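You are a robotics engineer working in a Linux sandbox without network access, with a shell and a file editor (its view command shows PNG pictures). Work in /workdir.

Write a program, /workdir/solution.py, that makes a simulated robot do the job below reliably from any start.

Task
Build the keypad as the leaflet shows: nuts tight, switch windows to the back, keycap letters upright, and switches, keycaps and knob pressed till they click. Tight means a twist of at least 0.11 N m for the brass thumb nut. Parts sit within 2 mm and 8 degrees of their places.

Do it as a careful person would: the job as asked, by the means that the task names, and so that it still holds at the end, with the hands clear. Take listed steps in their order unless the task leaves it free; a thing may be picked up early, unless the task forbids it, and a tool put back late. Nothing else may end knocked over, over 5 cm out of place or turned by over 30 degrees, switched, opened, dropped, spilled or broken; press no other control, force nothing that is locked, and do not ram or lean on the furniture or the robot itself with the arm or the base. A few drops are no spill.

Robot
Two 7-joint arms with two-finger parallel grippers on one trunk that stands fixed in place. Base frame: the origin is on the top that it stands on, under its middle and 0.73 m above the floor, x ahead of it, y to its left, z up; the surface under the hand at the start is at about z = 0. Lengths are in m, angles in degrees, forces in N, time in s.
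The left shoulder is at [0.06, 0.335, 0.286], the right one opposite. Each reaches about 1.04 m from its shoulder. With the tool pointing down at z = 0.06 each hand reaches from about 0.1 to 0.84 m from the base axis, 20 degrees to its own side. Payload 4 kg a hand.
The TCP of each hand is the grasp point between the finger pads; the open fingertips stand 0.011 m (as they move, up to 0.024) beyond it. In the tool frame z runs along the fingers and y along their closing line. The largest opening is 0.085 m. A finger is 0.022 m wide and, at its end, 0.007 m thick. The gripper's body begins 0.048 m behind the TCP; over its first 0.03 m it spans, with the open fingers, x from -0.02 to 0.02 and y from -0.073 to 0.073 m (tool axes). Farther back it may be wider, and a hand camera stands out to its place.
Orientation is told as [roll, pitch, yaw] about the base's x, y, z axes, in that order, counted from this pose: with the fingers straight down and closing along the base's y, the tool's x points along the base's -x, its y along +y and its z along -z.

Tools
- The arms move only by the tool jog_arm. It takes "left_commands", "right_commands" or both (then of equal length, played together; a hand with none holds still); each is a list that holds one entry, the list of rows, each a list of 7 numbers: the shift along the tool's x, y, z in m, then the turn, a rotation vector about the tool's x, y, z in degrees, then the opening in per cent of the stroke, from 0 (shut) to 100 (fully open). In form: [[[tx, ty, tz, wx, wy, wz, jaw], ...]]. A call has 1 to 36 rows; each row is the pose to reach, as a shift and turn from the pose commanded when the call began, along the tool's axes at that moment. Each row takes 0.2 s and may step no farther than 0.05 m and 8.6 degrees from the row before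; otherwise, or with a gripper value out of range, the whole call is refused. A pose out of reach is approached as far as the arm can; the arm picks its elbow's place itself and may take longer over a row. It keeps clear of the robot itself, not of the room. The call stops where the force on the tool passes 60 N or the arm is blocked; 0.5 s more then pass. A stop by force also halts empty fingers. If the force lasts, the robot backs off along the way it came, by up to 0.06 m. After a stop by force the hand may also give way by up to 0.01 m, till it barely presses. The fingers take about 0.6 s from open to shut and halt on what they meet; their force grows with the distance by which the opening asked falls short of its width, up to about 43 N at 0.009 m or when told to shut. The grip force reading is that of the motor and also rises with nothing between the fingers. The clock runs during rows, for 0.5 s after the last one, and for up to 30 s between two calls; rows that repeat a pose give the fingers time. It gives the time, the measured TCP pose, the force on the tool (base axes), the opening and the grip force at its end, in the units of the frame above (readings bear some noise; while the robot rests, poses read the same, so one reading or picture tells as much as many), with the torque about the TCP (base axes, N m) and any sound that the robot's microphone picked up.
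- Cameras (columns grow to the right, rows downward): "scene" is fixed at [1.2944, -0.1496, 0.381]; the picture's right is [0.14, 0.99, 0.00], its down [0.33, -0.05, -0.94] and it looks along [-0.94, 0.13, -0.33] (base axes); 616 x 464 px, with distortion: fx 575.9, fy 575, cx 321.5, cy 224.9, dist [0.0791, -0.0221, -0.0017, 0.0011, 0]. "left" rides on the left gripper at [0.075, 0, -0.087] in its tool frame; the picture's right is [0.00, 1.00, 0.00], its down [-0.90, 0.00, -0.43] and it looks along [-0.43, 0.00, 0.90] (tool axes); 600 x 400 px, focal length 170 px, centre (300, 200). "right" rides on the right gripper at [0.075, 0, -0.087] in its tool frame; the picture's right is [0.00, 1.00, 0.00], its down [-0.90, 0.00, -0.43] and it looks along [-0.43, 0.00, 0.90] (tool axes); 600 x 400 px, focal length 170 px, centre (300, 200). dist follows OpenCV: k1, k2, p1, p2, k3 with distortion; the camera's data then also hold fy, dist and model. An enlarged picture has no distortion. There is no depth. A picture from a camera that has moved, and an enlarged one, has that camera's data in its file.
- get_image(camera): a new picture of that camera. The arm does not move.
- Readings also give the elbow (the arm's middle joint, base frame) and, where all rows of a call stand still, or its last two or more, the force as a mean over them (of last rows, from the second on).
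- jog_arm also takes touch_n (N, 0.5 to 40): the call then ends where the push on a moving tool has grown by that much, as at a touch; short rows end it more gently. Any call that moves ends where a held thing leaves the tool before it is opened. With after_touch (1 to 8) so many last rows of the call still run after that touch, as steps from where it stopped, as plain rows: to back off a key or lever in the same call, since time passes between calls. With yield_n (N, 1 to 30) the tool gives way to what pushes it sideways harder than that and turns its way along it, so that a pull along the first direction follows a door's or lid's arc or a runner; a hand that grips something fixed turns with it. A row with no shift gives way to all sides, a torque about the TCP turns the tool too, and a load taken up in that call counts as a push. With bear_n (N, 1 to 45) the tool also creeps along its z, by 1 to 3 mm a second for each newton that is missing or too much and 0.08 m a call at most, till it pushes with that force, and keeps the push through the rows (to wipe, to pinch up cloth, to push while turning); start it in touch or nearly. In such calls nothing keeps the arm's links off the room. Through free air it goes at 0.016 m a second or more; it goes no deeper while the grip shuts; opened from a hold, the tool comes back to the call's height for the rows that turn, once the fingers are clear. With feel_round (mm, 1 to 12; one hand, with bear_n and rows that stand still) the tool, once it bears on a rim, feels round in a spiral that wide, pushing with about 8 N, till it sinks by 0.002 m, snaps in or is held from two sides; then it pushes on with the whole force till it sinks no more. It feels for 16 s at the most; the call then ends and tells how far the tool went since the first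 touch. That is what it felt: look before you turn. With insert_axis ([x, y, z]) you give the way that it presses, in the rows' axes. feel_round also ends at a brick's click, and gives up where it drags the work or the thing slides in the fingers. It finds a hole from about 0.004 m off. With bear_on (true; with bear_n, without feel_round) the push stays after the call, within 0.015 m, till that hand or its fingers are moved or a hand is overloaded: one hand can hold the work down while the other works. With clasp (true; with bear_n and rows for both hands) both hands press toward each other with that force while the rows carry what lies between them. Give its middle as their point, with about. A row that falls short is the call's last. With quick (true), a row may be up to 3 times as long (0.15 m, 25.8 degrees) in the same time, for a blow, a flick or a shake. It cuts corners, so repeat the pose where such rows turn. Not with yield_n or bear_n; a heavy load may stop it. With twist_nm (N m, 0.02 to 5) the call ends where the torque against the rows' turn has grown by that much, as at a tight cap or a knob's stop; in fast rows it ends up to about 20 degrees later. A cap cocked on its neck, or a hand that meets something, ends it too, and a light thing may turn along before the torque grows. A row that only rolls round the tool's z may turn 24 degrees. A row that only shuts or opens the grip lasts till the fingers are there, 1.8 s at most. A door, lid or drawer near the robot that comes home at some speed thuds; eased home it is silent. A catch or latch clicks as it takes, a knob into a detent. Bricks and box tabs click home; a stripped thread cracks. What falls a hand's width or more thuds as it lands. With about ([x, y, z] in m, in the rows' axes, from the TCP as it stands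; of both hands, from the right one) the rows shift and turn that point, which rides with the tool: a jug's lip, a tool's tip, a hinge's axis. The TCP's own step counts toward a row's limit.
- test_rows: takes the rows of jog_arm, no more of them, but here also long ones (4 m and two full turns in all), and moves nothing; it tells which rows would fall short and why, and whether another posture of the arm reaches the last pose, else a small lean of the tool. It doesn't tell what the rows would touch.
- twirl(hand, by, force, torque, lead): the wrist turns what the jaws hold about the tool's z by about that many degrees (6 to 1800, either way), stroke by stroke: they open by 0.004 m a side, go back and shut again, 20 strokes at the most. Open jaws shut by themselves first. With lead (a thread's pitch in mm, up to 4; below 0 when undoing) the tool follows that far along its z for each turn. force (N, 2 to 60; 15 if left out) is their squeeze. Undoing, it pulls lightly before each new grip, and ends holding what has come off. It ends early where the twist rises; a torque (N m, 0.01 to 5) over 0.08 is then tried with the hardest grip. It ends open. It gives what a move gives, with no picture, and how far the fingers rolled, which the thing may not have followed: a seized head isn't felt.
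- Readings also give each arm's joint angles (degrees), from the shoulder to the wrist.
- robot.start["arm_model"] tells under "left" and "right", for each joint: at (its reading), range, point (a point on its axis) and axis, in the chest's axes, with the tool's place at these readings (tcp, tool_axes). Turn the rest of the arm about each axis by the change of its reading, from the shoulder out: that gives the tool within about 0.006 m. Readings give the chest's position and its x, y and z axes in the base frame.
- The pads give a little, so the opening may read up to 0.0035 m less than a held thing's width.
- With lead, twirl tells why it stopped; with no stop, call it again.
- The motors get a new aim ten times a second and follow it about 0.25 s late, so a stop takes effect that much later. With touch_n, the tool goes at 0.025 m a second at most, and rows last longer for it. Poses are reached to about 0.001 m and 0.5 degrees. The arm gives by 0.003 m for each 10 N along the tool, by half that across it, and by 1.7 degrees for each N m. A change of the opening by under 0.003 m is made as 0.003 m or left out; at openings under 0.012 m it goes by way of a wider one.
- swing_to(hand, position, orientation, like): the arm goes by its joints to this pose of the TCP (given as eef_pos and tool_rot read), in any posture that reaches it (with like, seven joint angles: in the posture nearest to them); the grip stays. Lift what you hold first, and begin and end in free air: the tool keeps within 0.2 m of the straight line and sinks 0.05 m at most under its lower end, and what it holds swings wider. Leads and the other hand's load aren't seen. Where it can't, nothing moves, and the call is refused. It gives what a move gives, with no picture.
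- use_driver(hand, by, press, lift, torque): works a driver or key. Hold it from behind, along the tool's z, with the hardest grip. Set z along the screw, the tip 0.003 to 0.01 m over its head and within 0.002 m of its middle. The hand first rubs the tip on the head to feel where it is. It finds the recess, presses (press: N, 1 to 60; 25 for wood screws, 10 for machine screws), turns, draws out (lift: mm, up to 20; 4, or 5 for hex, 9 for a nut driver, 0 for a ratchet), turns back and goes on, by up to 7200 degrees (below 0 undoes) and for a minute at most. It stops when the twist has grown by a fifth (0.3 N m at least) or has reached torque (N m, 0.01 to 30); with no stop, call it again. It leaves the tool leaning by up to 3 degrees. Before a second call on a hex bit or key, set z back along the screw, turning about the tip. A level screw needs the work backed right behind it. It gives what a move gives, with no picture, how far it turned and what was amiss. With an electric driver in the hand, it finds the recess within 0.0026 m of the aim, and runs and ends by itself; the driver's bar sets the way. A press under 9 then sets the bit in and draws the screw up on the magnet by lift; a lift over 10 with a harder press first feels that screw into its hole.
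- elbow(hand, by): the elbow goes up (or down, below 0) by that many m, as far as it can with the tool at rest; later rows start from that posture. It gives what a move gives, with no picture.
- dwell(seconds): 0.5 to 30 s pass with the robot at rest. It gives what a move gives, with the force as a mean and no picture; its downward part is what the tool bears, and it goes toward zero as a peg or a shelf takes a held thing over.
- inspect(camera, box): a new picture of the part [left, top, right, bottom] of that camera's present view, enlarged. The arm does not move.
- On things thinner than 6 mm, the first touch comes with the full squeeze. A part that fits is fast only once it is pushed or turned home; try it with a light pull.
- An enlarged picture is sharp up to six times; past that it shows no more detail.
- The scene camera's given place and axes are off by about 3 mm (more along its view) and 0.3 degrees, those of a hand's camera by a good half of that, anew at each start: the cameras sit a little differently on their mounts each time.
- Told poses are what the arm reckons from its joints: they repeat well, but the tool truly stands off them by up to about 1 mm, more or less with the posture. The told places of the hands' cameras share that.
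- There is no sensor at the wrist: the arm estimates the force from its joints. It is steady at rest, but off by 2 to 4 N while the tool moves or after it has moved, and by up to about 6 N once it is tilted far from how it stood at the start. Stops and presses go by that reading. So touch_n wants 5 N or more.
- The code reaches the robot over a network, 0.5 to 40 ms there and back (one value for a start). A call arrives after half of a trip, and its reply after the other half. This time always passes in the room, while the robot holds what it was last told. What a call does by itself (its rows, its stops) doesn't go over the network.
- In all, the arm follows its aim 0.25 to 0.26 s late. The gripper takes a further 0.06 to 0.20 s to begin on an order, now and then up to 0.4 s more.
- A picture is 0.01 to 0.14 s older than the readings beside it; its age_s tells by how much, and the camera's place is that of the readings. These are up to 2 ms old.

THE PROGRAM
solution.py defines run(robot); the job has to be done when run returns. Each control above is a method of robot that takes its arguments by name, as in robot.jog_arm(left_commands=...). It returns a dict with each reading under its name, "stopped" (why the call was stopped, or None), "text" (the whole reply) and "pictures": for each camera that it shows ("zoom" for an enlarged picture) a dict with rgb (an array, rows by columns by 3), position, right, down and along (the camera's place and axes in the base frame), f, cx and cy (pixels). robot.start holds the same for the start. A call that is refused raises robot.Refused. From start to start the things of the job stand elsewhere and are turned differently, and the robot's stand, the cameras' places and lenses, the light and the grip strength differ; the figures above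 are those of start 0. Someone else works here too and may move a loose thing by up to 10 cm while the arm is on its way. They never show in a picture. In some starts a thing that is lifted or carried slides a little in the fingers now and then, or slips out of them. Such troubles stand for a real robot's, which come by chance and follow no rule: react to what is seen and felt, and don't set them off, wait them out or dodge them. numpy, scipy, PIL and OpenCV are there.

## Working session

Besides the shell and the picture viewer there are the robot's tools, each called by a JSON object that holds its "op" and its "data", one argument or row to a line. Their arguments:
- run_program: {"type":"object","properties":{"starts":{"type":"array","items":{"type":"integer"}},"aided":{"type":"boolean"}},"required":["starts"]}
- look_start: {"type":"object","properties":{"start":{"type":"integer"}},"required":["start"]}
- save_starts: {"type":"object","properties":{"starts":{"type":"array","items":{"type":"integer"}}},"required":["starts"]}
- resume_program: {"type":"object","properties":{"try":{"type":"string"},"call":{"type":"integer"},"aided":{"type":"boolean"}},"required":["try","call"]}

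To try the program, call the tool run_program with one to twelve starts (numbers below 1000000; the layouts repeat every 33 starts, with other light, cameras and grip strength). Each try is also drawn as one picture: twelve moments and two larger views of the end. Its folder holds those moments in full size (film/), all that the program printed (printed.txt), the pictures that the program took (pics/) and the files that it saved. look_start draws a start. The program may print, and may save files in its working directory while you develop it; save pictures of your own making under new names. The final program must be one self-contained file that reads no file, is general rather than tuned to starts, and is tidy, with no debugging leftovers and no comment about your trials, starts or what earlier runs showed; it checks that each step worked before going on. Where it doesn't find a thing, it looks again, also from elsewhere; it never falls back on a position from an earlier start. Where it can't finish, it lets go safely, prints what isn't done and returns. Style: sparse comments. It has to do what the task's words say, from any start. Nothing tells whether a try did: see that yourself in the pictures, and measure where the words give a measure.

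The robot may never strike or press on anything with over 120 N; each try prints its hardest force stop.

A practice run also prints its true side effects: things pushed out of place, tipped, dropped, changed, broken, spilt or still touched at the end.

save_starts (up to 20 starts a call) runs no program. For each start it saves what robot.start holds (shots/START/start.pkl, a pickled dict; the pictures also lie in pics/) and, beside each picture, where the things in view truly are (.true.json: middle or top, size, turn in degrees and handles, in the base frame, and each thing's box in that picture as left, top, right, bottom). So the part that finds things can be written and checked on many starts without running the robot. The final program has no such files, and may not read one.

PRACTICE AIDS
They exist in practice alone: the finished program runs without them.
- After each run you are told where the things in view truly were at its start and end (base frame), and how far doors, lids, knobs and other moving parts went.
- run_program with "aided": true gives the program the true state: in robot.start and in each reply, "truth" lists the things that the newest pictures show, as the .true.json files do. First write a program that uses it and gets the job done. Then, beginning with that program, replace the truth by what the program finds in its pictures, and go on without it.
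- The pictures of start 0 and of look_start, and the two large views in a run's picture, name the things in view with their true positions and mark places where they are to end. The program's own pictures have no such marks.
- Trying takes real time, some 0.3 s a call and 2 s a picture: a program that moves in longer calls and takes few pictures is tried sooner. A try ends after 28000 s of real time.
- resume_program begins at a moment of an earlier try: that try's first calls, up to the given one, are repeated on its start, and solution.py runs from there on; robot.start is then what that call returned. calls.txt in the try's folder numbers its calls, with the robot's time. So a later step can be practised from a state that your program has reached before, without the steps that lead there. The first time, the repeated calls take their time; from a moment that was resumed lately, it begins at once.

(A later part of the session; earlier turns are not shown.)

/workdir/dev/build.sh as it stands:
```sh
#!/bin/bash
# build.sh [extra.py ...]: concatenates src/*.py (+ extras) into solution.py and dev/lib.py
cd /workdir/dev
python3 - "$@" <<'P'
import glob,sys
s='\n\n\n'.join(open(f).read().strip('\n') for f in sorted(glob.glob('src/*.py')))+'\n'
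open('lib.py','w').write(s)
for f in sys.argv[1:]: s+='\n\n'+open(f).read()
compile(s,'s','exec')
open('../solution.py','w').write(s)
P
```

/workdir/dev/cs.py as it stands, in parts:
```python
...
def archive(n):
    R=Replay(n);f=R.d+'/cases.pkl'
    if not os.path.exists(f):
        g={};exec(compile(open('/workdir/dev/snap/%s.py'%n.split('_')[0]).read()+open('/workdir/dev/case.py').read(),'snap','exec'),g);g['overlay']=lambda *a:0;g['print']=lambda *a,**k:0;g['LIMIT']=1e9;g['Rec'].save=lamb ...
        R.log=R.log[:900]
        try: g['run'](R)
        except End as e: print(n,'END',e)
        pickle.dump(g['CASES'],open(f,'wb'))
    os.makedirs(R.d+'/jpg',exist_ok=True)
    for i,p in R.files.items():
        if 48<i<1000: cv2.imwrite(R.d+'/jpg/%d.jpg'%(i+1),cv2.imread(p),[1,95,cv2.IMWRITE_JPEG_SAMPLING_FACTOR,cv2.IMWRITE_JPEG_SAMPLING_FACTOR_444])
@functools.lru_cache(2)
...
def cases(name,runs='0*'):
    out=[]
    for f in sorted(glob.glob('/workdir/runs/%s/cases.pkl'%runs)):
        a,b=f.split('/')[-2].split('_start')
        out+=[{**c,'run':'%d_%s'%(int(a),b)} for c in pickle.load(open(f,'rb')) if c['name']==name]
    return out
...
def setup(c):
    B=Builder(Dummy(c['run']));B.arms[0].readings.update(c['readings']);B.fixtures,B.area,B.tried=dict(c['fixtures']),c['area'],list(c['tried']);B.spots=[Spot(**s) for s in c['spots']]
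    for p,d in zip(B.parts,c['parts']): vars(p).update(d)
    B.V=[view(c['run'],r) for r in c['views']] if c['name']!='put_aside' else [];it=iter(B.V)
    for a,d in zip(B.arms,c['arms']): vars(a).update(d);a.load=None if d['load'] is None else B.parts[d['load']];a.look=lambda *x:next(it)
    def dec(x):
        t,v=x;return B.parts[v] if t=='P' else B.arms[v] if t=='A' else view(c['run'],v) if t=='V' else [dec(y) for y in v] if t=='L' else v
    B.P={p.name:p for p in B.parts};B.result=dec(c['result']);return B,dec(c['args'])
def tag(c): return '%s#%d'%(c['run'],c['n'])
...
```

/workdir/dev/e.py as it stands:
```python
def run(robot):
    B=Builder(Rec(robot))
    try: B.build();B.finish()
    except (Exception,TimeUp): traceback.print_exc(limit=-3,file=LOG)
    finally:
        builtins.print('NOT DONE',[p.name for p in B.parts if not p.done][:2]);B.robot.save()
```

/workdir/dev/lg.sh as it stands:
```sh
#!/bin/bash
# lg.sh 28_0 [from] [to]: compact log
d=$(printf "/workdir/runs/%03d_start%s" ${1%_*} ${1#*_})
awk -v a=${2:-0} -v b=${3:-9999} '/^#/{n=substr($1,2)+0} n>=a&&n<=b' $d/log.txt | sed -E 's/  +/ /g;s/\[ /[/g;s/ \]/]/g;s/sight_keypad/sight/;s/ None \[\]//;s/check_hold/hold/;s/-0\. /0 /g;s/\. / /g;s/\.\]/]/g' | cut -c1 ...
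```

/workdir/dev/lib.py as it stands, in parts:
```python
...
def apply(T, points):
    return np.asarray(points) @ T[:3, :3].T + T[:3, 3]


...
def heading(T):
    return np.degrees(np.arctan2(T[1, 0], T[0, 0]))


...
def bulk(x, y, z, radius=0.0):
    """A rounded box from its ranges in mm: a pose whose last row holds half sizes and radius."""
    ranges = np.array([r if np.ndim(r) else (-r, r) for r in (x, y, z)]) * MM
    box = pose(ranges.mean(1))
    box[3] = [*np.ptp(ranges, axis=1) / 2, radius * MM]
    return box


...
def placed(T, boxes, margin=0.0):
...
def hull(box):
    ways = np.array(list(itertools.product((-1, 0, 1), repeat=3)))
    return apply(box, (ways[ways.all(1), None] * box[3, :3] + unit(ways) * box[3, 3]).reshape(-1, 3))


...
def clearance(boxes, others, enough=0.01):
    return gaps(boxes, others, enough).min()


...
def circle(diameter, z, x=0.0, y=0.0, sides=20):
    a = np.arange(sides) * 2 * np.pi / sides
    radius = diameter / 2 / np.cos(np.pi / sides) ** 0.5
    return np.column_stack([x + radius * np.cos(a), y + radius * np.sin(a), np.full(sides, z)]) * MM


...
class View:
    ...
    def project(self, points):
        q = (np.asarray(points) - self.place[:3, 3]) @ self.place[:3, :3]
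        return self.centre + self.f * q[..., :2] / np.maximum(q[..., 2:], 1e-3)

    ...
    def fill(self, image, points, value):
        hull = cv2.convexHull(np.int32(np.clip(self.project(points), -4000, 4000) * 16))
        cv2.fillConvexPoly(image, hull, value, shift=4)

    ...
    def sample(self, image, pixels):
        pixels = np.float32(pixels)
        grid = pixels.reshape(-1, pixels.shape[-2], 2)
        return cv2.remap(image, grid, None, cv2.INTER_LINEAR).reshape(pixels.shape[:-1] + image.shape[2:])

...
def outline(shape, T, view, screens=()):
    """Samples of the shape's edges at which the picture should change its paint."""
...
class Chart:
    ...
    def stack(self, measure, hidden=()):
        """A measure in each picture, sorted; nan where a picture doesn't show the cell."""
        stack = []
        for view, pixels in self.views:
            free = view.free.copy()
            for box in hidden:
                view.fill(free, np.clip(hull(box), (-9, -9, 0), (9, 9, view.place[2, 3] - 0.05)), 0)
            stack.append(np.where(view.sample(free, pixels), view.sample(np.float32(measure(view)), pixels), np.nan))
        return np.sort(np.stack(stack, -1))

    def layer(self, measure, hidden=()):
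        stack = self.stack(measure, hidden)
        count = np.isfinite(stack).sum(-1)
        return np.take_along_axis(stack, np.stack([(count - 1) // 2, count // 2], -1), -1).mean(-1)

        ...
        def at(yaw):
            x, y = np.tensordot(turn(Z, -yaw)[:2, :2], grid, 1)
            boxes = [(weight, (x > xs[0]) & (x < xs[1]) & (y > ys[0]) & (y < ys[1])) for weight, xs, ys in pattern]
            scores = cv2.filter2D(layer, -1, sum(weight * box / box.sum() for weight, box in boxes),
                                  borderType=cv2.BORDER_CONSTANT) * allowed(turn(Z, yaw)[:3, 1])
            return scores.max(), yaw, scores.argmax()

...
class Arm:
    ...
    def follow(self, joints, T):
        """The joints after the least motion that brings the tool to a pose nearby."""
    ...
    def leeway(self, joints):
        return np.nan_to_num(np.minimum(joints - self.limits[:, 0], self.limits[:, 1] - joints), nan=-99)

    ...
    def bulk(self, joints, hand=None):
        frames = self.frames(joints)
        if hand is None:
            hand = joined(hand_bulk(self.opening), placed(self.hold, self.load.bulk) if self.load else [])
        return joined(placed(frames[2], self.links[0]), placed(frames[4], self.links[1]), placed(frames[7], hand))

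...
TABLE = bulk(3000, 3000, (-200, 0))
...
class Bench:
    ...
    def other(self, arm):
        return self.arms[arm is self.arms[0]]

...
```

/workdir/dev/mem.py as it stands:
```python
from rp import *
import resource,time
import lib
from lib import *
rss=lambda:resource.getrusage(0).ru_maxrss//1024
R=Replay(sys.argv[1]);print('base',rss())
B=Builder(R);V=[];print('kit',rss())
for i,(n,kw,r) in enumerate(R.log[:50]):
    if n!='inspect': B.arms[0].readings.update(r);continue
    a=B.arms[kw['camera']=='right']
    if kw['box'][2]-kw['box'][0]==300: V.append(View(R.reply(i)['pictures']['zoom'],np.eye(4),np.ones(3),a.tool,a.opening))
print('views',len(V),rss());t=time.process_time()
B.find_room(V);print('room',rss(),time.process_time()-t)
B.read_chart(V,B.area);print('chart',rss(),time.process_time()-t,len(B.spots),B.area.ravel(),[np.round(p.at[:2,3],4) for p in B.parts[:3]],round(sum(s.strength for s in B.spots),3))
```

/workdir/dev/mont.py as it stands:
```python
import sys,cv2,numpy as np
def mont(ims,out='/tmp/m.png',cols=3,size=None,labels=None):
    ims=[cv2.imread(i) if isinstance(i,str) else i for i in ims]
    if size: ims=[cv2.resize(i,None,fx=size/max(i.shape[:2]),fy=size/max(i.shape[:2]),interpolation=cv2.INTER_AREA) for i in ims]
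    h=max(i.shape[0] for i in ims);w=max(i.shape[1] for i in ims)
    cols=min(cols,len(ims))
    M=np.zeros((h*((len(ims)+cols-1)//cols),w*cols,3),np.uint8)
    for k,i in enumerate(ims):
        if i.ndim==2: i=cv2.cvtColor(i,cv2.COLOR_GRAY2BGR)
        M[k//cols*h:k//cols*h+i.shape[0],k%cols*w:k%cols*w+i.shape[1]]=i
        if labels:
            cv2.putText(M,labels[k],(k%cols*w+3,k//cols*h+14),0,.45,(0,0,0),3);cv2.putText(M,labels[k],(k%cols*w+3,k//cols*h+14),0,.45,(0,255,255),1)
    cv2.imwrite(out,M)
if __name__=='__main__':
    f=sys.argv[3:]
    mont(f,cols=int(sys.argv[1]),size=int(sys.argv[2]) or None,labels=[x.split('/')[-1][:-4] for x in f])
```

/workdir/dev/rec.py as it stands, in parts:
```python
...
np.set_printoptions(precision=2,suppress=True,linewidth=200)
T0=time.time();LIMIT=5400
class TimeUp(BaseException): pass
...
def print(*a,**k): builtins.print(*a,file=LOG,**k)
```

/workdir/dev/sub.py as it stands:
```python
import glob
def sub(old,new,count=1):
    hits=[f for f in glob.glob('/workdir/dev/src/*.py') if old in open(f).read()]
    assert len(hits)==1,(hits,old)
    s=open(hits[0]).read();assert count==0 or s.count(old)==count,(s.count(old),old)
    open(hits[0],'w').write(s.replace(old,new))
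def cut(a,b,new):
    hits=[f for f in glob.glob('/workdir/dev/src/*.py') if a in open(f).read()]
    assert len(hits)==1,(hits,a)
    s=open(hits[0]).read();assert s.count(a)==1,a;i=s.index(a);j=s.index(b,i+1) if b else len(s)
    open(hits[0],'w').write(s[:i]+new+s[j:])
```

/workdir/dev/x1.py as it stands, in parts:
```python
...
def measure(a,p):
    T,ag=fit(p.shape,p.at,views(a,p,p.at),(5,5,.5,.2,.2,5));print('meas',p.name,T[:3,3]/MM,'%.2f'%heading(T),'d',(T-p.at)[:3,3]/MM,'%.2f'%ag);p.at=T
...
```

```bash
cd /workdir/dev && sed -i 's/\[np.round(p.at\[:2,3\],4) for p in B.parts\[:3\]\]/[p.at is not None and np.round(p.at[:2,3],4) for p in B.parts[:3]]/' mem.py && OMP_NUM_THREADS=1 python3 - 30_46 < mem.py | tail -1; python3 - <<'E'
from sub import *
cut('''        stack = []
        for view, pixels in self.views:''','''    def layer''','''        stack = np.empty((*self.points.shape[:2], len(self.views)), np.float32)
        for k, (view, pixels) in enumerate(self.views):
            free = view.free.copy()
            for box in hidden:
                view.fill(free, np.clip(hull(box), (-9, -9, 0), (9, 9, view.place[2, 3] - 0.05)), 0)
            stack[..., k] = np.where(view.sample(free, pixels), view.sample(np.float32(measure(view)), pixels), np.nan)
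            view.maps.clear()
        stack.sort()
        return stack

''')
E
bash build.sh;  OMP_NUM_THREADS=1 python3 - 30_46 < mem.py; time OMP_NUM_THREADS=1 python3 fake.py 2>&1 | cut -c1-230
```

```text
chart 489 3.0842735300000004 12 [-0.07 -0.66  0.41  0.71] [array([0.26, 0.08]), False, array([0.24, 0.32])] 8.644
base 94
kit 124
views 20 265
room 363 0.8847444799999997
chart 363 3.040390559 12 [-0.07 -0.66  0.41  0.71] [array([0.26, 0.08]), False, array([0.24, 0.32])] 8.644
0 cpu9 sw312 [] ['blue swit p90>t104', 'blue swit p80>t15']
1 cpu8 sw292 [] ['blue keyc p170>t105', 'blue keyc p80>t15']
2 cpu8 sw281 [] ['left nut p20>t0']
3 cpu10 sw300 [] ['base p0>t0', 'blue swit p10>t0', 'knob p30>t0']
4 cpu15 sw374 [] ['base p0>t0', 'right nut p50>t0', 'yellow sw p120>t104', 'yellow sw p80>t30', 'red switc p60>t15', 'yellow ke p30>t0']
5 cpu13 sw409 [] ['left nut p0>t0', 'green swi p10>t0', 'red switc p0>t0', 'yellow ke p40>t0', 'blue keyc p0>t0', 'red keyca p170>t105', 'red keyca p80>t15']
6 cpu13 sw301 [] ['base p0>t0', 'red switc p0>t0', 'yellow ke p20>t0']
7 cpu8 sw288 [] ['green swi p30>t0', 'yellow sw p20>t0']
8 cpu11 sw283 [] ['base p0>t0', 'plate p40>t0']
9 cpu13 sw336 [] ['base p0>t0', 'yellow sw p10>t0', 'red keyca p10>t0', 'purple ke p170>t105', 'purple ke p60>t15']
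10 cpu14 sw313 [] ['base p0>t0', 'yellow ke p10>t0', 'red keyca p0>t0']
11 cpu10 sw285 [] ['green swi p20>t0', 'red switc p20>t0']
12 cpu7 sw292 [] []
13 cpu11 sw331 [] ['blue swit p80>t15']
14 cpu8 sw298 [] ['blue swit p40>t0', 'blue keyc p10>t0', 'red keyca p20>t0']
15 cpu10 sw358 [] ['yellow ke p40>t0', 'blue keyc p0>t0']
16 cpu9 sw290 [] ['board p30>t0', 'plate p30>t0', 'left nut p30>t0']
17 cpu17 sw344 [] ['green swi p80>t15', 'yellow sw p10>t0', 'the right arm has no free way']
18 cpu10 sw310 [] ['yellow sw p40>t0', 'red switc p40>t0', 'yellow ke p30>t0']
19 cpu8 sw295 [] ['board p30>t0']
20 cpu12 sw294 [] ['base p0>t0', 'left nut p30>t0', 'purple sw p80>t15']
21 cpu8 sw313 [] ['yellow ke p10>t0']
22 cpu13 sw286 [] ['base p0>t0', 'board p20>t0', 'plate p20>t0']
23 cpu11 sw317 [] ['base p0>t0']
24 cpu11 sw338 [] ['base p20>t0', 'purple ke p10>t0']
25 cpu9 sw304 [] ['base p0>t0', 'board p20>t0']
26 cpu13 sw343 [] ['base p0>t0', 'blue swit p100>t104', 'blue swit p80>t15', 'purple sw p20>t0']
27 cpu12 sw359 [] ['base p0>t0', 'red switc p20>t0', 'yellow ke p30>t0', 'purple ke p20>t0']
28 cpu10 sw277 [] ['green key p20>t0', 'purple ke p0>t0']
29 cpu10 sw298 [] ['green swi p80>t15', 'blue swit p110>t104', 'blue swit p80>t30', 'blue keyc p0>t0']
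30 cpu9 sw271 [] ['blue keyc p10>t0']
31 cpu7 sw287 [] ['blue swit p0>t0']
32 cpu22 sw427 [] ['base p0>t0', 'board p40>t0', 'yellow sw p10>t0', 'yellow ke p60>t0']
real	3m28.491s
user	6m22.614s
sys	0m7.967s
```

```bash
cd /workdir/dev && sed -i 's/48<i<1000/48<i<1500/' cs.py && sed -i 's/LIMIT=5400/LIMIT=6500/' rec.py && bash build.sh rec.py dbg.py case.py e.py && cp ../solution.py snap/31.py && df -h /workdir | tail -1; du -sh ../runs
```

```text
/dev/vda        252G  3.3G   78G   5% /
1.5G	../runs
```

{"op": "run_program", "data": {
  "starts": [33,34,71,72,49,89,90,61,95,65]
}}

```text
start 33: the program ran to its end; ended at 1128 s after 783 calls; force stops 0; side effects: none; picture: runs/031_start33/film.png
truly, at the start (base frame, m): keypad base middle [0.442, -0.014, 0.016], turned -15.0 degrees; keypad circuit board middle [0.089, -0.128, 0.018], turned 26.0 degrees; switch plate middle [0.204, 0.035, 0.019], turned 11.0 degrees; brass thumb nut middle [0.184, -0.185, 0.006], turned -55.0 degrees; brass thumb nut middle [0.353, -0.112, 0.006], turned -85.0 degrees; yellow key switch middle [0.489, 0.158, 0.009], turned 149.0 degrees; red key switch middle [0.661, -0.059, 0.009], turned 17.0 degrees; green key switch middle [0.541, 0.06, 0.009], turned -88.0 degrees; blue key switch middle [0.801, -0.065, 0.008], turned -170.0 degrees; purple key switch middle [0.403, 0.07, 0.009], turned 30.0 degrees; yellow keycap middle [0.69, 0.19, 0.005], turned -149.0 degrees; red keycap middle [0.78, -0.132, 0.005], turned -103.0 degrees; green keycap middle [0.605, 0.105, 0.005], turned 150.0 degrees; blue keycap middle [0.595, -0.187, 0.005], turned -89.0 degrees; purple keycap middle [0.513, -0.174, 0.005], turned -171.0 degrees; volume knob middle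 [0.414, -0.116, 0.008], turned -126.0 degrees
truly, at the end (base frame, m): keypad base middle [0.442, -0.018, 0.016], turned -18.0 degrees; keypad circuit board middle [0.442, -0.018, 0.024], turned -18.0 degrees; switch plate middle [0.442, -0.018, 0.018], turned -18.0 degrees; brass thumb nut middle [0.37, 0.014, 0.027], turned -61.0 degrees; brass thumb nut middle [0.518, -0.035, 0.027], turned -80.0 degrees; yellow key switch middle [0.441, -0.028, 0.022], turned -18.0 degrees; red key switch middle [0.447, -0.01, 0.022], turned -18.0 degrees; green key switch middle [0.423, -0.022, 0.022], turned -18.0 degrees; purple key switch middle [0.489, -0.044, 0.022], turned -18.0 degrees; yellow keycap middle [0.441, -0.028, 0.033], turned -19.0 degrees; red keycap middle [0.447, -0.01, 0.033], turned -18.0 degrees; green keycap middle [0.423, -0.022, 0.033], turned -18.0 degrees; blue keycap middle [0.459, -0.034, 0.033], turned -18.0 degrees; purple keycap middle [0.489, -0.044, 0.033], turned -18.0 degrees; volume knob middle [0.398, -0.004, 0.031], turned -103.0 degrees; keypad leaflet middle [0.54, 0.321, 0.133], turned 0.0 degrees
NOT DONE []

start 34: the program ran to its end; ended at 1041 s after 708 calls; force stops 0; side effects: none; picture: runs/031_start34/film.png
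truly, at the start (base frame, m): keypad base middle [0.563, 0.108, 0.016], turned -167.0 degrees; keypad circuit board middle [0.697, 0.148, 0.01], turned 91.0 degrees; switch plate middle [0.785, -0.068, 0.019], turned 177.0 degrees; brass thumb nut middle [0.467, -0.006, 0.006], turned 124.0 degrees; brass thumb nut middle [0.523, 0.011, 0.006], turned -163.0 degrees; yellow key switch middle [0.428, -0.13, 0.009], turned -167.0 degrees; red key switch middle [0.441, 0.14, 0.009], turned 131.0 degrees; green key switch middle [0.543, -0.035, 0.009], turned 38.0 degrees; blue key switch middle [0.211, 0.082, 0.009], turned 108.0 degrees; purple key switch middle [0.613, 0.03, 0.009], turned -116.0 degrees; yellow keycap middle [0.497, -0.09, 0.005], turned -25.0 degrees; red keycap middle [0.285, -0.243, 0.005], turned -61.0 degrees; green keycap middle [0.556, -0.073, 0.005], turned 115.0 degrees; blue keycap middle [0.445, -0.027, 0.005], turned 114.0 degrees; purple keycap middle [0.389, 0.155, 0.005], turned -94.0 degrees; volume knob middle [0.589, -0.013, 0.008], turned 20.0 degrees
truly, at the end (base frame, m): keypad base middle [0.576, 0.11, 0.016], turned -176.0 degrees; keypad circuit board middle [0.576, 0.11, 0.024], turned -176.0 degrees; switch plate middle [0.575, 0.11, 0.018], turned -176.0 degrees; brass thumb nut middle [0.498, 0.097, 0.027], turned 115.0 degrees; brass thumb nut middle [0.654, 0.107, 0.027], turned -162.0 degrees; yellow key switch middle [0.573, 0.119, 0.022], turned -176.0 degrees; red key switch middle [0.574, 0.1, 0.022], turned -176.0 degrees; green key switch middle [0.592, 0.121, 0.022], turned -176.0 degrees; purple key switch middle [0.522, 0.116, 0.022], turned -176.0 degrees; yellow keycap middle [0.573, 0.119, 0.033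], turned -176.0 degrees; red keycap middle [0.574, 0.1, 0.033], turned -176.0 degrees; green keycap middle [0.592, 0.121, 0.033], turned -176.0 degrees; blue keycap middle [0.554, 0.118, 0.033], turned -176.0 degrees; purple keycap middle [0.522, 0.116, 0.033], turned -176.0 degrees; volume knob middle [0.622, 0.113, 0.031], turned 19.0 degrees; keypad leaflet middle [0.585, -0.287, 0.133], turned -179.0 degrees
NOT DONE []

start 71: the program ran to its end; ended at 1335 s after 942 calls; force stops 0; side effects: none; picture: runs/031_start71/film.png
truly, at the start (base frame, m): keypad base middle [0.207, -0.155, 0.016], turned 16.0 degrees; keypad circuit board middle [0.202, 0.175, 0.01], turned 101.0 degrees; switch plate middle [0.418, 0.152, 0.019], turned -85.0 degrees; brass thumb nut middle [0.071, 0.162, 0.006], turned -151.0 degrees; brass thumb nut middle [0.258, 0.039, 0.006], turned 93.0 degrees; yellow key switch middle [0.425, -0.297, 0.009], turned 129.0 degrees; red key switch middle [0.433, -0.372, 0.009], turned -88.0 degrees; green key switch middle [0.256, -0.525, 0.009], turned -46.0 degrees; blue key switch middle [0.435, -0.261, 0.009], turned -166.0 degrees; purple key switch middle [0.409, -0.458, 0.009], turned -121.0 degrees; yellow keycap middle [0.148, -0.376, 0.005], turned 121.0 degrees; red keycap middle [0.312, -0.212, 0.005], turned 57.0 degrees; green keycap middle [0.374, -0.123, 0.005], turned -40.0 degrees; blue keycap middle [0.299, -0.56, 0.005], turned 134.0 degrees; purple keycap middle [0.369, -0.363, 0.005], turned -121.0 degrees; volume knob middle [0.316, -0.029, 0.008], turned 168.0 degrees
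truly, at the end (base frame, m): keypad base middle [0.213, -0.153, 0.016], turned 14.0 degrees; keypad circuit board middle [0.213, -0.153, 0.024], turned 14.0 degrees; switch plate middle [0.213, -0.153, 0.018], turned 14.0 degrees; brass thumb nut middle [0.286, -0.126, 0.027], turned 161.0 degrees; brass thumb nut middle [0.135, -0.164, 0.027], turned -18.0 degrees; yellow key switch middle [0.217, -0.162, 0.022], turned 14.0 degrees; red key switch middle [0.212, -0.143, 0.022], turned 14.0 degrees; green key switch middle [0.199, -0.166, 0.022], turned 14.0 degrees; blue key switch middle [0.236, -0.157, 0.022], turned 14.0 degrees; purple key switch middle [0.267, -0.149, 0.022], turned 14.0 degrees; yellow keycap middle [0.217, -0.162, 0.033], turned 14.0 degrees; red keycap middle [0.212, -0.143, 0.033], turned 14.0 degrees; green keycap middle [0.199, -0.166, 0.033], turned 14.0 degrees; blue keycap middle [0.236, -0.157, 0.033], turned 14.0 degrees; purple keycap middle [0.267, -0.149, 0.033], turned 14.0 degrees; volume knob middle [0.168, -0.164, 0.031], turned 120.0 degrees
NOT DONE []

start 72: the program ran to its end; ended at 1071 s after 724 calls; force stops 0; side effects: none; picture: runs/031_start72/film.png
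truly, at the start (base frame, m): keypad base middle [0.24, 0.149, 0.016], turned 165.0 degrees; keypad circuit board middle [0.284, 0.342, 0.01], turned -82.0 degrees; switch plate middle [0.428, 0.339, 0.019], turned -81.0 degrees; brass thumb nut middle [0.089, 0.187, 0.006], turned 84.0 degrees; brass thumb nut middle [0.428, 0.148, 0.006], turned -151.0 degrees; yellow key switch middle [0.452, 0.036, 0.009], turned -29.0 degrees; red key switch middle [0.184, -0.312, 0.009], turned 8.0 degrees; green key switch middle [0.316, 0.028, 0.009], turned 62.0 degrees; blue key switch middle [0.442, -0.219, 0.009], turned -8.0 degrees; purple key switch middle [0.425, 0.09, 0.009], turned 95.0 degrees; yellow keycap middle [0.106, 0.04, 0.005], turned -169.0 degrees; red keycap middle [0.453, -0.068, 0.005], turned 86.0 degrees; green keycap middle [0.151, 0.034, 0.005], turned 40.0 degrees; blue keycap middle [0.137, -0.105, 0.005], turned -20.0 degrees; purple keycap middle [0.226, -0.09, 0.005], turned 145.0 degrees; volume knob middle [0.103, 0.233, 0.008], turned 82.0 degrees
truly, at the end (base frame, m): keypad base middle [0.263, 0.122, 0.016], turned 176.0 degrees; keypad circuit board middle [0.263, 0.122, 0.024], turned 176.0 degrees; switch plate middle [0.263, 0.122, 0.018], turned 176.0 degrees; brass thumb nut middle [0.34, 0.108, 0.027], turned -18.0 degrees; brass thumb nut middle [0.185, 0.12, 0.027], turned -126.0 degrees; yellow key switch middle [0.262, 0.132, 0.022], turned 176.0 degrees; red key switch middle [0.261, 0.113, 0.022], turned 176.0 degrees; green key switch middle [0.281, 0.13, 0.022], turned 176.0 degrees; blue key switch middle [0.243, 0.133, 0.022], turned 176.0 degrees; purple key switch middle [0.211, 0.135, 0.022], turned 176.0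 degrees; yellow keycap middle [0.262, 0.132, 0.033], turned 176.0 degrees; red keycap middle [0.261, 0.113, 0.033], turned 176.0 degrees; green keycap middle [0.281, 0.13, 0.033], turned 176.0 degrees; blue keycap middle [0.243, 0.133, 0.033], turned 176.0 degrees; purple keycap middle [0.211, 0.135, 0.033], turned 176.0 degrees; volume knob middle [0.309, 0.119, 0.031], turned 86.0 degrees
NOT DONE []

start 49: the program ran to its end; ended at 1393 s after 951 calls; force stops 0; side effects: none; picture: runs/031_start49/film.png
truly, at the start (base frame, m): keypad base middle [0.602, -0.02, 0.016], turned -120.0 degrees; keypad circuit board middle [0.923, 0.074, 0.018], turned 11.0 degrees; switch plate middle [0.853, -0.054, 0.019], turned 170.0 degrees; brass thumb nut middle [0.879, 0.148, 0.006], turned 106.0 degrees; brass thumb nut middle [0.618, 0.181, 0.006], turned 137.0 degrees; yellow key switch middle [0.177, 0.07, 0.009], turned 171.0 degrees; red key switch middle [0.209, -0.004, 0.009], turned 166.0 degrees; green key switch middle [0.373, -0.09, 0.009], turned -103.0 degrees; blue key switch middle [0.711, 0.149, 0.009], turned -5.0 degrees; purple key switch middle [0.611, 0.144, 0.009], turned 23.0 degrees; yellow keycap middle [0.499, -0.036, 0.005], turned 48.0 degrees; red keycap middle [0.453, 0.153, 0.005], turned -102.0 degrees; green keycap middle [0.727, 0.08, 0.005], turned 105.0 degrees; blue keycap middle [0.233, -0.063, 0.005], turned -100.0 degrees; purple keycap middle [0.548, -0.147, 0.005], turned -109.0 degrees; volume knob middle [0.627, -0.147, 0.008], turned -88.0 degrees
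truly, at the end (base frame, m): keypad base middle [0.596, -0.018, 0.016], turned -131.0 degrees; keypad circuit board middle [0.596, -0.018, 0.024], turned -131.0 degrees; switch plate middle [0.596, -0.018, 0.018], turned -131.0 degrees; brass thumb nut middle [0.653, 0.035, 0.027], turned 20.0 degrees; brass thumb nut middle [0.551, -0.083, 0.027], turned 46.0 degrees; yellow key switch middle [0.588, -0.014, 0.022], turned -131.0 degrees; red key switch middle [0.602, -0.026, 0.022], turned -131.0 degrees; green key switch middle [0.6, 0.001, 0.022], turned -131.0 degrees; blue key switch middle [0.575, -0.028, 0.022], turned -131.0 degrees; purple key switch middle [0.554, -0.052, 0.022], turned -131.0 degrees; yellow keycap middle [0.588, -0.014, 0.033], turned -131.0 degrees; red keycap middle [0.602, -0.026, 0.033], turned -131.0 degrees; green keycap middle [0.6, 0.001, 0.033], turned -131.0 degrees; blue keycap middle [0.575, -0.028, 0.033], turned -131.0 degrees; purple keycap middle [0.554, -0.052, 0.033], turned -131.0 degrees; volume knob middle [0.626, 0.016, 0.031], turned 1.0 degrees
NOT DONE []

start 89: the program ran to its end; ended at 157 s after 125 calls; force stops 0; side effects: none; picture: runs/031_start89/film.png
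truly, at the start (base frame, m): keypad base middle [0.775, -0.195, 0.016], turned 158.0 degrees; keypad circuit board middle [0.219, -0.076, 0.01], turned 151.0 degrees; switch plate middle [0.27, 0.1, 0.019], turned -3.0 degrees; brass thumb nut middle [0.503, -0.025, 0.006], turned -44.0 degrees; brass thumb nut middle [0.375, -0.06, 0.006], turned -160.0 degrees; yellow key switch middle [0.487, 0.161, 0.009], turned 5.0 degrees; red key switch middle [0.666, 0.081, 0.009], turned -56.0 degrees; green key switch middle [0.516, 0.094, 0.009], turned -122.0 degrees; blue key switch middle [0.366, -0.131, 0.009], turned -166.0 degrees; purple key switch middle [0.495, -0.065, 0.009], turned -161.0 degrees; yellow keycap middle [0.523, -0.23, 0.005], turned 1.0 degrees; red keycap middle [0.457, -0.037, 0.005], turned 41.0 degrees; green keycap middle [0.558, 0.07, 0.005], turned 69.0 degrees; blue keycap middle [0.569, 0.115, 0.005], turned 92.0 degrees; purple keycap middle [0.63, -0.02, 0.019], turned -51.0 degrees; volume knob middle [0.394, 0.047, 0.008], turned 166.0 degrees
truly, at the end (base frame, m): keypad base middle [0.775, -0.195, 0.016], turned 158.0 degrees; keypad circuit board middle [0.219, -0.076, 0.01], turned 151.0 degrees; switch plate middle [0.27, 0.1, 0.019], turned -3.0 degrees; brass thumb nut middle [0.503, -0.025, 0.006], turned -44.0 degrees; brass thumb nut middle [0.375, -0.06, 0.006], turned -160.0 degrees; yellow key switch middle [0.487, 0.161, 0.009], turned 5.0 degrees; red key switch middle [0.666, 0.081, 0.009], turned -56.0 degrees; green key switch middle [0.516, 0.094, 0.009], turned -122.0 degrees; blue key switch middle [0.366, -0.131, 0.009], turned -166.0 degrees; purple key switch middle [0.495, -0.065, 0.009], turned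 -161.0 degrees; yellow keycap middle [0.523, -0.23, 0.005], turned 1.0 degrees; red keycap middle [0.457, -0.037, 0.005], turned 41.0 degrees; green keycap middle [0.558, 0.07, 0.005], turned 69.0 degrees; blue keycap middle [0.569, 0.115, 0.005], turned 92.0 degrees; purple keycap middle [0.63, -0.02, 0.019], turned -51.0 degrees; volume knob middle [0.394, 0.047, 0.008], turned 166.0 degrees
NOT DONE ['base', 'board']

start 90: the program ran to its end; ended at 1292 s after 900 calls; force stops 0; side effects: none; picture: runs/031_start90/film.png
truly, at the start (base frame, m): keypad base middle [0.095, -0.041, 0.016], turned -91.0 degrees; keypad circuit board middle [0.087, 0.215, 0.01], turned 0.0 degrees; switch plate middle [0.284, 0.193, 0.019], turned -91.0 degrees; brass thumb nut middle [0.193, -0.064, 0.006], turned 99.0 degrees; brass thumb nut middle [0.318, -0.081, 0.006], turned 158.0 degrees; yellow key switch middle [0.377, -0.006, 0.009], turned -162.0 degrees; red key switch middle [0.322, -0.464, 0.009], turned -135.0 degrees; green key switch middle [0.384, -0.19, 0.009], turned 119.0 degrees; blue key switch middle [0.37, -0.074, 0.009], turned -106.0 degrees; purple key switch middle [0.272, -0.06, 0.009], turned 125.0 degrees; yellow keycap middle [0.139, -0.164, 0.005], turned 43.0 degrees; red keycap middle [0.23, -0.109, 0.005], turned 60.0 degrees; green keycap middle [0.359, -0.125, 0.005], turned -133.0 degrees; blue keycap middle [0.416, -0.034, 0.005], turned 62.0 degrees; purple keycap middle [0.228, -0.48, 0.005], turned 63.0 degrees; volume knob middle [0.215, 0.311, 0.008], turned -78.0 degrees
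truly, at the end (base frame, m): keypad base middle [0.439, 0.268, 0.016], turned 34.0 degrees; keypad circuit board middle [0.439, 0.268, 0.024], turned 34.0 degrees; switch plate middle [0.439, 0.268, 0.018], turned 34.0 degrees; brass thumb nut middle [0.37, 0.232, 0.027], turned 83.0 degrees; brass thumb nut middle [0.499, 0.318, 0.027], turned -118.0 degrees; yellow key switch middle [0.446, 0.261, 0.022], turned 34.0 degrees; red key switch middle [0.436, 0.277, 0.022], turned 34.0 degrees; green key switch middle [0.43, 0.251, 0.022], turned 34.0 degrees; blue key switch middle [0.462, 0.272, 0.022], turned 34.0 degrees; yellow keycap middle [0.446, 0.261, 0.033], turned 34.0 degrees; red keycap middle [0.436, 0.277, 0.033], turned 34.0 degrees; green keycap middle [0.43, 0.251, 0.033], turned 34.0 degrees; blue keycap middle [0.462, 0.272, 0.033], turned 34.0 degrees; purple keycap middle [0.489, 0.29, 0.033], turned 34.0 degrees; volume knob middle [0.401, 0.243, 0.031], turned -71.0 degrees; keypad leaflet middle [0.553, -0.028, 0.133], turned -90.0 degrees
NOT DONE []

start 61: the program ran to its end; ended at 955 s after 687 calls; force stops 0; side effects: none; picture: runs/031_start61/film.png
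truly, at the start (base frame, m): keypad base middle [0.375, 0.135, 0.016], turned -108.0 degrees; keypad circuit board middle [0.276, 0.345, 0.019], turned 10.0 degrees; switch plate middle [0.472, 0.338, 0.019], turned -63.0 degrees; brass thumb nut middle [0.243, 0.156, 0.006], turned -92.0 degrees; brass thumb nut middle [0.242, 0.026, 0.006], turned -149.0 degrees; yellow key switch middle [0.47, 0.016, 0.009], turned -178.0 degrees; red key switch middle [0.202, -0.05, 0.008], turned 2.0 degrees; green key switch middle [0.386, -0.199, 0.009], turned 130.0 degrees; blue key switch middle [0.384, -0.098, 0.009], turned 70.0 degrees; purple key switch middle [0.206, -0.126, 0.009], turned 171.0 degrees; red keycap middle [0.192, -0.014, 0.005], turned -136.0 degrees; green keycap middle [0.112, -0.048, 0.005], turned 40.0 degrees; blue keycap middle [0.295, -0.248, 0.019], turned -93.0 degrees; purple keycap middle [0.241, -0.187, 0.011], turned 143.0 degrees; volume knob middle [0.195, 0.111, 0.008], turned -74.0 degrees; board rest middle [0.428, 0.331, 0.008], turned -63.0 degrees
truly, at the end (base frame, m): keypad base middle [0.368, 0.135, 0.016], turned -118.0 degrees; keypad circuit board middle [0.368, 0.135, 0.024], turned -118.0 degrees; switch plate middle [0.367, 0.135, 0.018], turned -118.0 degrees; brass thumb nut middle [0.411, 0.2, 0.027], turned -117.0 degrees; brass thumb nut middle [0.338, 0.063, 0.027], turned 165.0 degrees; yellow key switch middle [0.358, 0.138, 0.022], turned -118.0 degrees; red key switch middle [0.375, 0.129, 0.022], turned -118.0 degrees; green key switch middle [0.367, 0.154, 0.022], turned -118.0 degrees; blue key switch middle [0.349, 0.121, 0.022], turned -118.0 degrees; yellow keycap middle [0.358, 0.138, 0.033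], turned -118.0 degrees; red keycap middle [0.375, 0.129, 0.033], turned -118.0 degrees; green keycap middle [0.367, 0.154, 0.033], turned -118.0 degrees; blue keycap middle [0.349, 0.121, 0.033], turned -118.0 degrees; purple keycap middle [0.334, 0.093, 0.033], turned -117.0 degrees; volume knob middle [0.389, 0.176, 0.031], turned -60.0 degrees; keypad leaflet middle [0.591, 0.007, 0.133], turned -90.0 degrees
NOT DONE []

start 95: the program ran to its end; ended at 1819 s after 1263 calls; force stops 1, the hardest at 60 N; side effects: none; picture: runs/031_start95/film.png
truly, at the start (base frame, m): keypad base middle [0.596, 0.008, 0.016], turned -97.0 degrees; keypad circuit board middle [0.761, 0.248, 0.02], turned -89.0 degrees; switch plate middle [0.792, 0.031, 0.019], turned 167.0 degrees; brass thumb nut middle [0.792, -0.102, 0.006], turned 87.0 degrees; brass thumb nut middle [0.601, 0.169, 0.006], turned 33.0 degrees; yellow key switch middle [0.216, 0.062, 0.009], turned -164.0 degrees; red key switch middle [0.44, 0.122, 0.009], turned 150.0 degrees; green key switch middle [0.58, 0.181, 0.008], turned -175.0 degrees; blue key switch middle [0.501, 0.061, 0.008], turned 34.0 degrees; purple key switch middle [0.519, -0.059, 0.009], turned -96.0 degrees; yellow keycap middle [0.333, 0.24, 0.005], turned -164.0 degrees; red keycap middle [0.526, 0.064, 0.005], turned -48.0 degrees; green keycap middle [0.344, -0.115, 0.005], turned 142.0 degrees; blue keycap middle [0.239, -0.186, 0.005], turned -80.0 degrees; purple keycap middle [0.381, -0.03, 0.019], turned -41.0 degrees; keypad leaflet middle [0.495, -0.265, 0.133], turned 175.0 degrees
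truly, at the end (base frame, m): keypad base middle [0.59, 0.01, 0.016], turned -110.0 degrees; keypad circuit board middle [0.59, 0.01, 0.024], turned -110.0 degrees; switch plate middle [0.59, 0.01, 0.018], turned -110.0 degrees; brass thumb nut middle [0.571, -0.066, 0.027], turned 25.0 degrees; brass thumb nut middle [0.624, 0.08, 0.027], turned 7.0 degrees; red key switch middle [0.598, 0.004, 0.022], turned -110.0 degrees; green key switch middle [0.587, 0.029, 0.022], turned -110.0 degrees; blue key switch middle [0.574, -0.007, 0.022], turned -110.0 degrees; purple key switch middle [0.563, -0.037, 0.022], turned -111.0 degrees; yellow keycap middle [0.58, 0.011, 0.033], turned -110.0 degrees; red keycap middle [0.598, 0.004, 0.033], turned -110.0 degrees; green keycap middle [0.587, 0.029, 0.033], turned -110.0 degrees; blue keycap middle [0.574, -0.007, 0.033], turned -110.0 degrees; purple keycap middle [0.563, -0.037, 0.033], turned -110.0 degrees; volume knob middle [0.606, 0.053, 0.031], turned 71.0 degrees; keypad leaflet middle [0.496, -0.273, 0.133], turned 174.0 degrees
NOT DONE []

start 65: the program ran to its end; ended at 1387 s after 915 calls; force stops 0; side effects: none; picture: runs/031_start65/film.png
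truly, at the start (base frame, m): keypad base middle [0.209, 0.087, 0.016], turned 120.0 degrees; keypad circuit board middle [0.154, 0.406, 0.01], turned -90.0 degrees; switch plate middle [0.371, 0.266, 0.019], turned -80.0 degrees; brass thumb nut middle [0.182, 0.216, 0.006], turned 26.0 degrees; yellow key switch middle [0.105, -0.05, 0.009], turned 172.0 degrees; green key switch middle [0.289, -0.44, 0.009], turned -124.0 degrees; blue key switch middle [0.393, -0.098, 0.009], turned 131.0 degrees; purple key switch middle [0.334, -0.133, 0.009], turned 101.0 degrees; yellow keycap middle [0.068, -0.041, 0.005], turned 102.0 degrees; red keycap middle [0.346, -0.093, 0.005], turned -47.0 degrees; green keycap middle [0.412, -0.264, 0.005], turned 174.0 degrees; blue keycap middle [0.188, -0.033, 0.005], turned -18.0 degrees; purple keycap middle [0.121, -0.199, 0.005], turned 72.0 degrees; volume knob middle [0.335, -0.042, 0.008], turned -8.0 degrees; keypad leaflet middle [0.55, 0.008, 0.133], turned -91.0 degrees; board rest middle [0.327, 0.271, 0.008], turned -80.0 degrees
truly, at the end (base frame, m): keypad base middle [0.302, 0.078, 0.016], turned 153.0 degrees; keypad circuit board middle [0.302, 0.079, 0.024], turned 153.0 degrees; switch plate middle [0.302, 0.079, 0.018], turned 153.0 degrees; brass thumb nut middle [0.229, 0.107, 0.027], turned -27.0 degrees; brass thumb nut middle [0.368, 0.036, 0.027], turned 48.0 degrees; red key switch middle [0.296, 0.071, 0.022], turned 153.0 degrees; blue key switch middle [0.288, 0.097, 0.022], turned 153.0 degrees; purple key switch middle [0.259, 0.111, 0.022], turned 153.0 degrees; yellow keycap middle [0.305, 0.088, 0.033], turned 153.0 degrees; red keycap middle [0.296, 0.071, 0.033], turned 153.0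 degrees; green keycap middle [0.322, 0.079, 0.033], turned 153.0 degrees; blue keycap middle [0.288, 0.097, 0.033], turned 153.0 degrees; purple keycap middle [0.259, 0.111, 0.033], turned 153.0 degrees; volume knob middle [0.343, 0.057, 0.031], turned 91.0 degrees
NOT DONE []
```

```bash
cd /workdir/dev; OMP_NUM_THREADS=1 python3 - 31_33 31_34 31_71 31_72 31_49 31_89 31_90 31_61 31_95 31_65 < cs.py; cat tr.sh; bash tr.sh 31 14; W=130 bash lg.sh 31_89 0 90
```

```text
#!/bin/bash
# tr.sh 30: troubles of each start in a run
for d in $(ls -d /workdir/runs/$(printf %03d $1)_start* | sort -V); do echo "== ${d##*start} $(grep -o '^#[0-9]* t[0-9/]*' $d/log.txt | tail -1) $(tail -1 $d/log.txt | cut -c1-60)"; grep -E "TROUBLE|LOST|LETTER|push_home|heard|Error" $d/log.txt | sed -E 's/  +/ /g;s/TROUBLE //' | cut -c1-110 | head -${2:-8}; done
== 33 #778 t1120/1621 The keypad is built.
#384 yellow switch : the yellow switch is not where it should be
== 34 #703 t1033/1737 The keypad is built.
== 49 #946 t1384/2051 The keypad is built.
#497 LOST in swing_to w0.0 z85 True
#497 yellow switch : the yellow switch is not where it should be
#593 LOST in swing_to w0.0 z125 True
#593 yellow switch : the yellow switch is not where it should be
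#747 LOST in jog_arm w0.0 z77 True
#747 green keycap : the green keycap is not where it should be
== 61 #682 t947/1535 The keypad is built.
== 65 #910 t1380/2058 The keypad is built.
#592 yellow keycap : the yellow keycap sits badly in the fingers
#597 LOST in jog_arm w0.0 z101 True
#597 yellow keycap : the yellow keycap is not where it should be
#632 yellow keycap : the fingers met something at the yellow keycap
#660 yellow keycap : the fingers met something at the yellow keycap
#670 yellow keycap : the fingers met something at the yellow keycap
#680 yellow keycap : the fingers met something at the yellow keycap
#690 yellow keycap : the fingers met something at the yellow keycap
#700 yellow keycap : the fingers met something at the yellow keycap
#710 yellow keycap : the fingers met something at the yellow keycap
#720 yellow keycap : the fingers met something at the yellow keycap
#730 yellow keycap : the fingers met something at the yellow keycap
#739 yellow keycap : the yellow keycap is not where it should be
== 71 #937 t1327/1761 The keypad is built.
#830 LETTER DIFFERS red keycap
== 72 #719 t1062/1639 The keypad is built.
== 89 #118 t115/120 Not done: base, board, plate, left nut, right nut, green swi
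#123 base : the left arm has no free way
#123 base : the left arm has no free way
#123 base : the left arm has no free way
#123 base : the left arm has no free way
#123 base : the left arm has no free way
#123 base : the left arm has no free way
#123 base : the left arm has no free way
#123 base : the left arm has no free way
#123 base : the left arm has no free way
#123 base : the left arm has no free way
#123 base : the left arm has no free way
#123 base : the left arm has no free way
#123 base : the left arm has no free way
#123 base : the left arm has no free way
== 90 #895 t1283/1989 The keypad is built.
#150 LOST in jog_arm w0.0 z58 True
#150 plate : the plate is not where it should be
#177 plate : the keypad is not where it was
#792 purple keycap : the purple keycap does not go in
== 95 #1258 t1811/2565 The keypad is built.
#136 LOST in jog_arm w4.4 z45 True
#136 plate : the plate is not where it should be
#189 LOST in jog_arm w0.0 z84 True
#189 plate : the plate is not where it should be
#207 LOST in jog_arm w0.0 z88 False
#207 plate : the plate is not where it should be
#238 plate : the keypad is not where it was
#239 LOST in swing_to w0.0 z71 True
#239 plate : the plate is not where it should be
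#261 LOST in jog_arm w0.0 z38 True
#261 plate : the plate is not where it should be
#283 LOST in jog_arm w0.0 z40 True
#283 plate : the plate is not where it should be
#300 LOST in jog_arm w0.0 z66 False
#58 t34/55 survey 13 spots cpu6
#65 t50/68 locate base None 
```

```bash
cd /workdir/dev && cut -c1-130 ../runs/031_start89/log.txt | uniq | head -20; python3 rp.py 31_89 112 125 | cut -c1-170; cat > /tmp/t1.py <<'E'
from cs import *
ims=[]
for c in cases('locate','031_start89'):
    B,(part,views)=setup(c);print(part.at[:3,3],heading(part.at),B.area)
    for v in views:
        im=np.uint8(np.clip((v.rgb/200)**.6*255,0,255))[...,::-1].copy()
        for p in v.project(apply(part.at,part.shape.at[outline(part.shape,part.at,v)[0]])): cv2.circle(im,tuple(np.int32(p)),1,(255,255,0),-1)
        ims.append(im)
cv2.imwrite('/tmp/m.png',np.vstack([np.hstack(ims[i:i+2]) for i in range(0,len(ims),2)]))
def names(B,arm):
    o=B.other(arm)
    return {**B.fixtures,'table':TABLE,**{p.name:placed(p.at,p.bulk) for p in B.parts if p.at is not None},'other':o.bulk(o.joints)}
def near(B,arm,q): return {k:round(float(clearance(arm.bulk(q),v,.02))*1e3,1) for k,v in names(B,arm).items() if len(v) and clearance(arm.bulk(q),v,.02)<.02}
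for c in cases('travel','031_start89')[:3]:
    B,a=setup(c);arm=a[0];print(tag(c),B.result,np.round(arm.joints),near(B,arm,arm.joints))
    g=arm.follow(a[2],a[1]);print('     goal',np.round(g),np.round(a[1][:3,3],2),'lee %.0f'%arm.leeway(g).min(),near(B,arm,g))
E
OMP_NUM_THREADS=1 python3 - < /tmp/t1.py
```

```text
#58 t34/55 survey 13 spots  cpu6
#65 t50/68 locate base None  
#111 t101/107 survey 13 spots  
#118 t115/120 locate base None  
#123 TROUBLE base : the left arm has no free way
Not done: base, board, plate, left nut, right nut, green switch, yellow switch, blue switch, red switch, purple switch, green keyc
112 swing l 106.6 [  0. -20.   0. 100.   0.  50.   1.] -> [462.9 328.2 536.4] F [-0.1, 1.2, 0.4] T -0.41 w85.3
113 swing r 110.5 [ 61.  31.  16.  94.  38.  56. -13.] -> [523.2 -75.  231. ] F [-0.7, -0.3, -2.1] T 0.18 w85.3
114 swing r 114.3 [ 58.  35. -37. 113. 102.  20. -28.] -> [116.8 261.3 168.7] F [0.5, -0.4, -0.7] T -0.08 w85.3
115 jog_a r 115.0 [0.0, 0.0, 0.0, 0.0, 85.0] -> [117.3 261.5 168.6] F [0.4, -0.4, -0.6] T -0.08 w85.3
116 133_zoom.png r | 117 134_zoom.png r | 118 135_zoom.png r | 119 swing l 117.0 [  0. -20.   0. 100.   0.  50.   1.] -> [463.1 328.1 537.3] F [-1.3, 2.3, 0.2] T -0.62 w8
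120 swing r 118.1 [ 52.  24. -41. 123. 103.  16. -32.] -> [117.4 191.3 198.8] F [0.1, -0.7, -1.2] T -0.03 w85.3
121 swing r 122.9 [ 66.  31. -34.  68.  21.  66. -98.] -> [118.4 275.9 334.8] F [-1.2, -1.6, -1.8] T 0.08 w85.3
122 jog_a r 123.6 [0.0, 0.0, 0.0, 0.0, 85.0] -> [118.5 275.8 334.7] F [-1.1, -1.6, -1.8] T 0.08 w85.3
123 141_zoom.png r | 124 swing l 154.1 [  0. -20.   0. 100.   0.  50.   1.] -> [463.1 328.1 537.3] F [-1.3, 2.1, 0.0] T -0.59 w85.3
125 swing r 156.8 [ 23.   8.  -2.  98.   0.  74. -90.] -> [ 385.9 -177.1  306.5] F [-0.4, -0.4, -0.9] T -0.07 w85.3
[0.13 0.39 0.  ] 0.3781235998167411 [[-0.09 -0.38]
 [ 1.04  0.42]]
[ 0.13  0.39 -0.  ] 2.0743596630390706 [[-0.09 -0.38]
 [ 1.04  0.42]]
31_89#65 the left arm can't make way [ 59.  34. -36. 112. -79. -18. -58.] {'robot': 14.5}
     goal [ 65.  31. -35.  69.  22.  66.  21.] [0.12 0.28 0.33] lee 51 {'robot': 17.5, 'other': -55.9}
31_89#123 the left arm has no free way [  0. -20.   0. 100.   0.  50.   1.] {}
     goal [138.  10.   0. 128.   0.  82.  12.] [-0.    0.27  0.23] lee 17 {'other': -16.9}
31_89#123 the left arm has no free way [  0. -20.   0. 100.   0.  50.   1.] {}
     goal [ 138.   35.    0.  117.    0.   83. -138.] [-0.04  0.24  0.18] lee 28 {'other': 1.8}
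```

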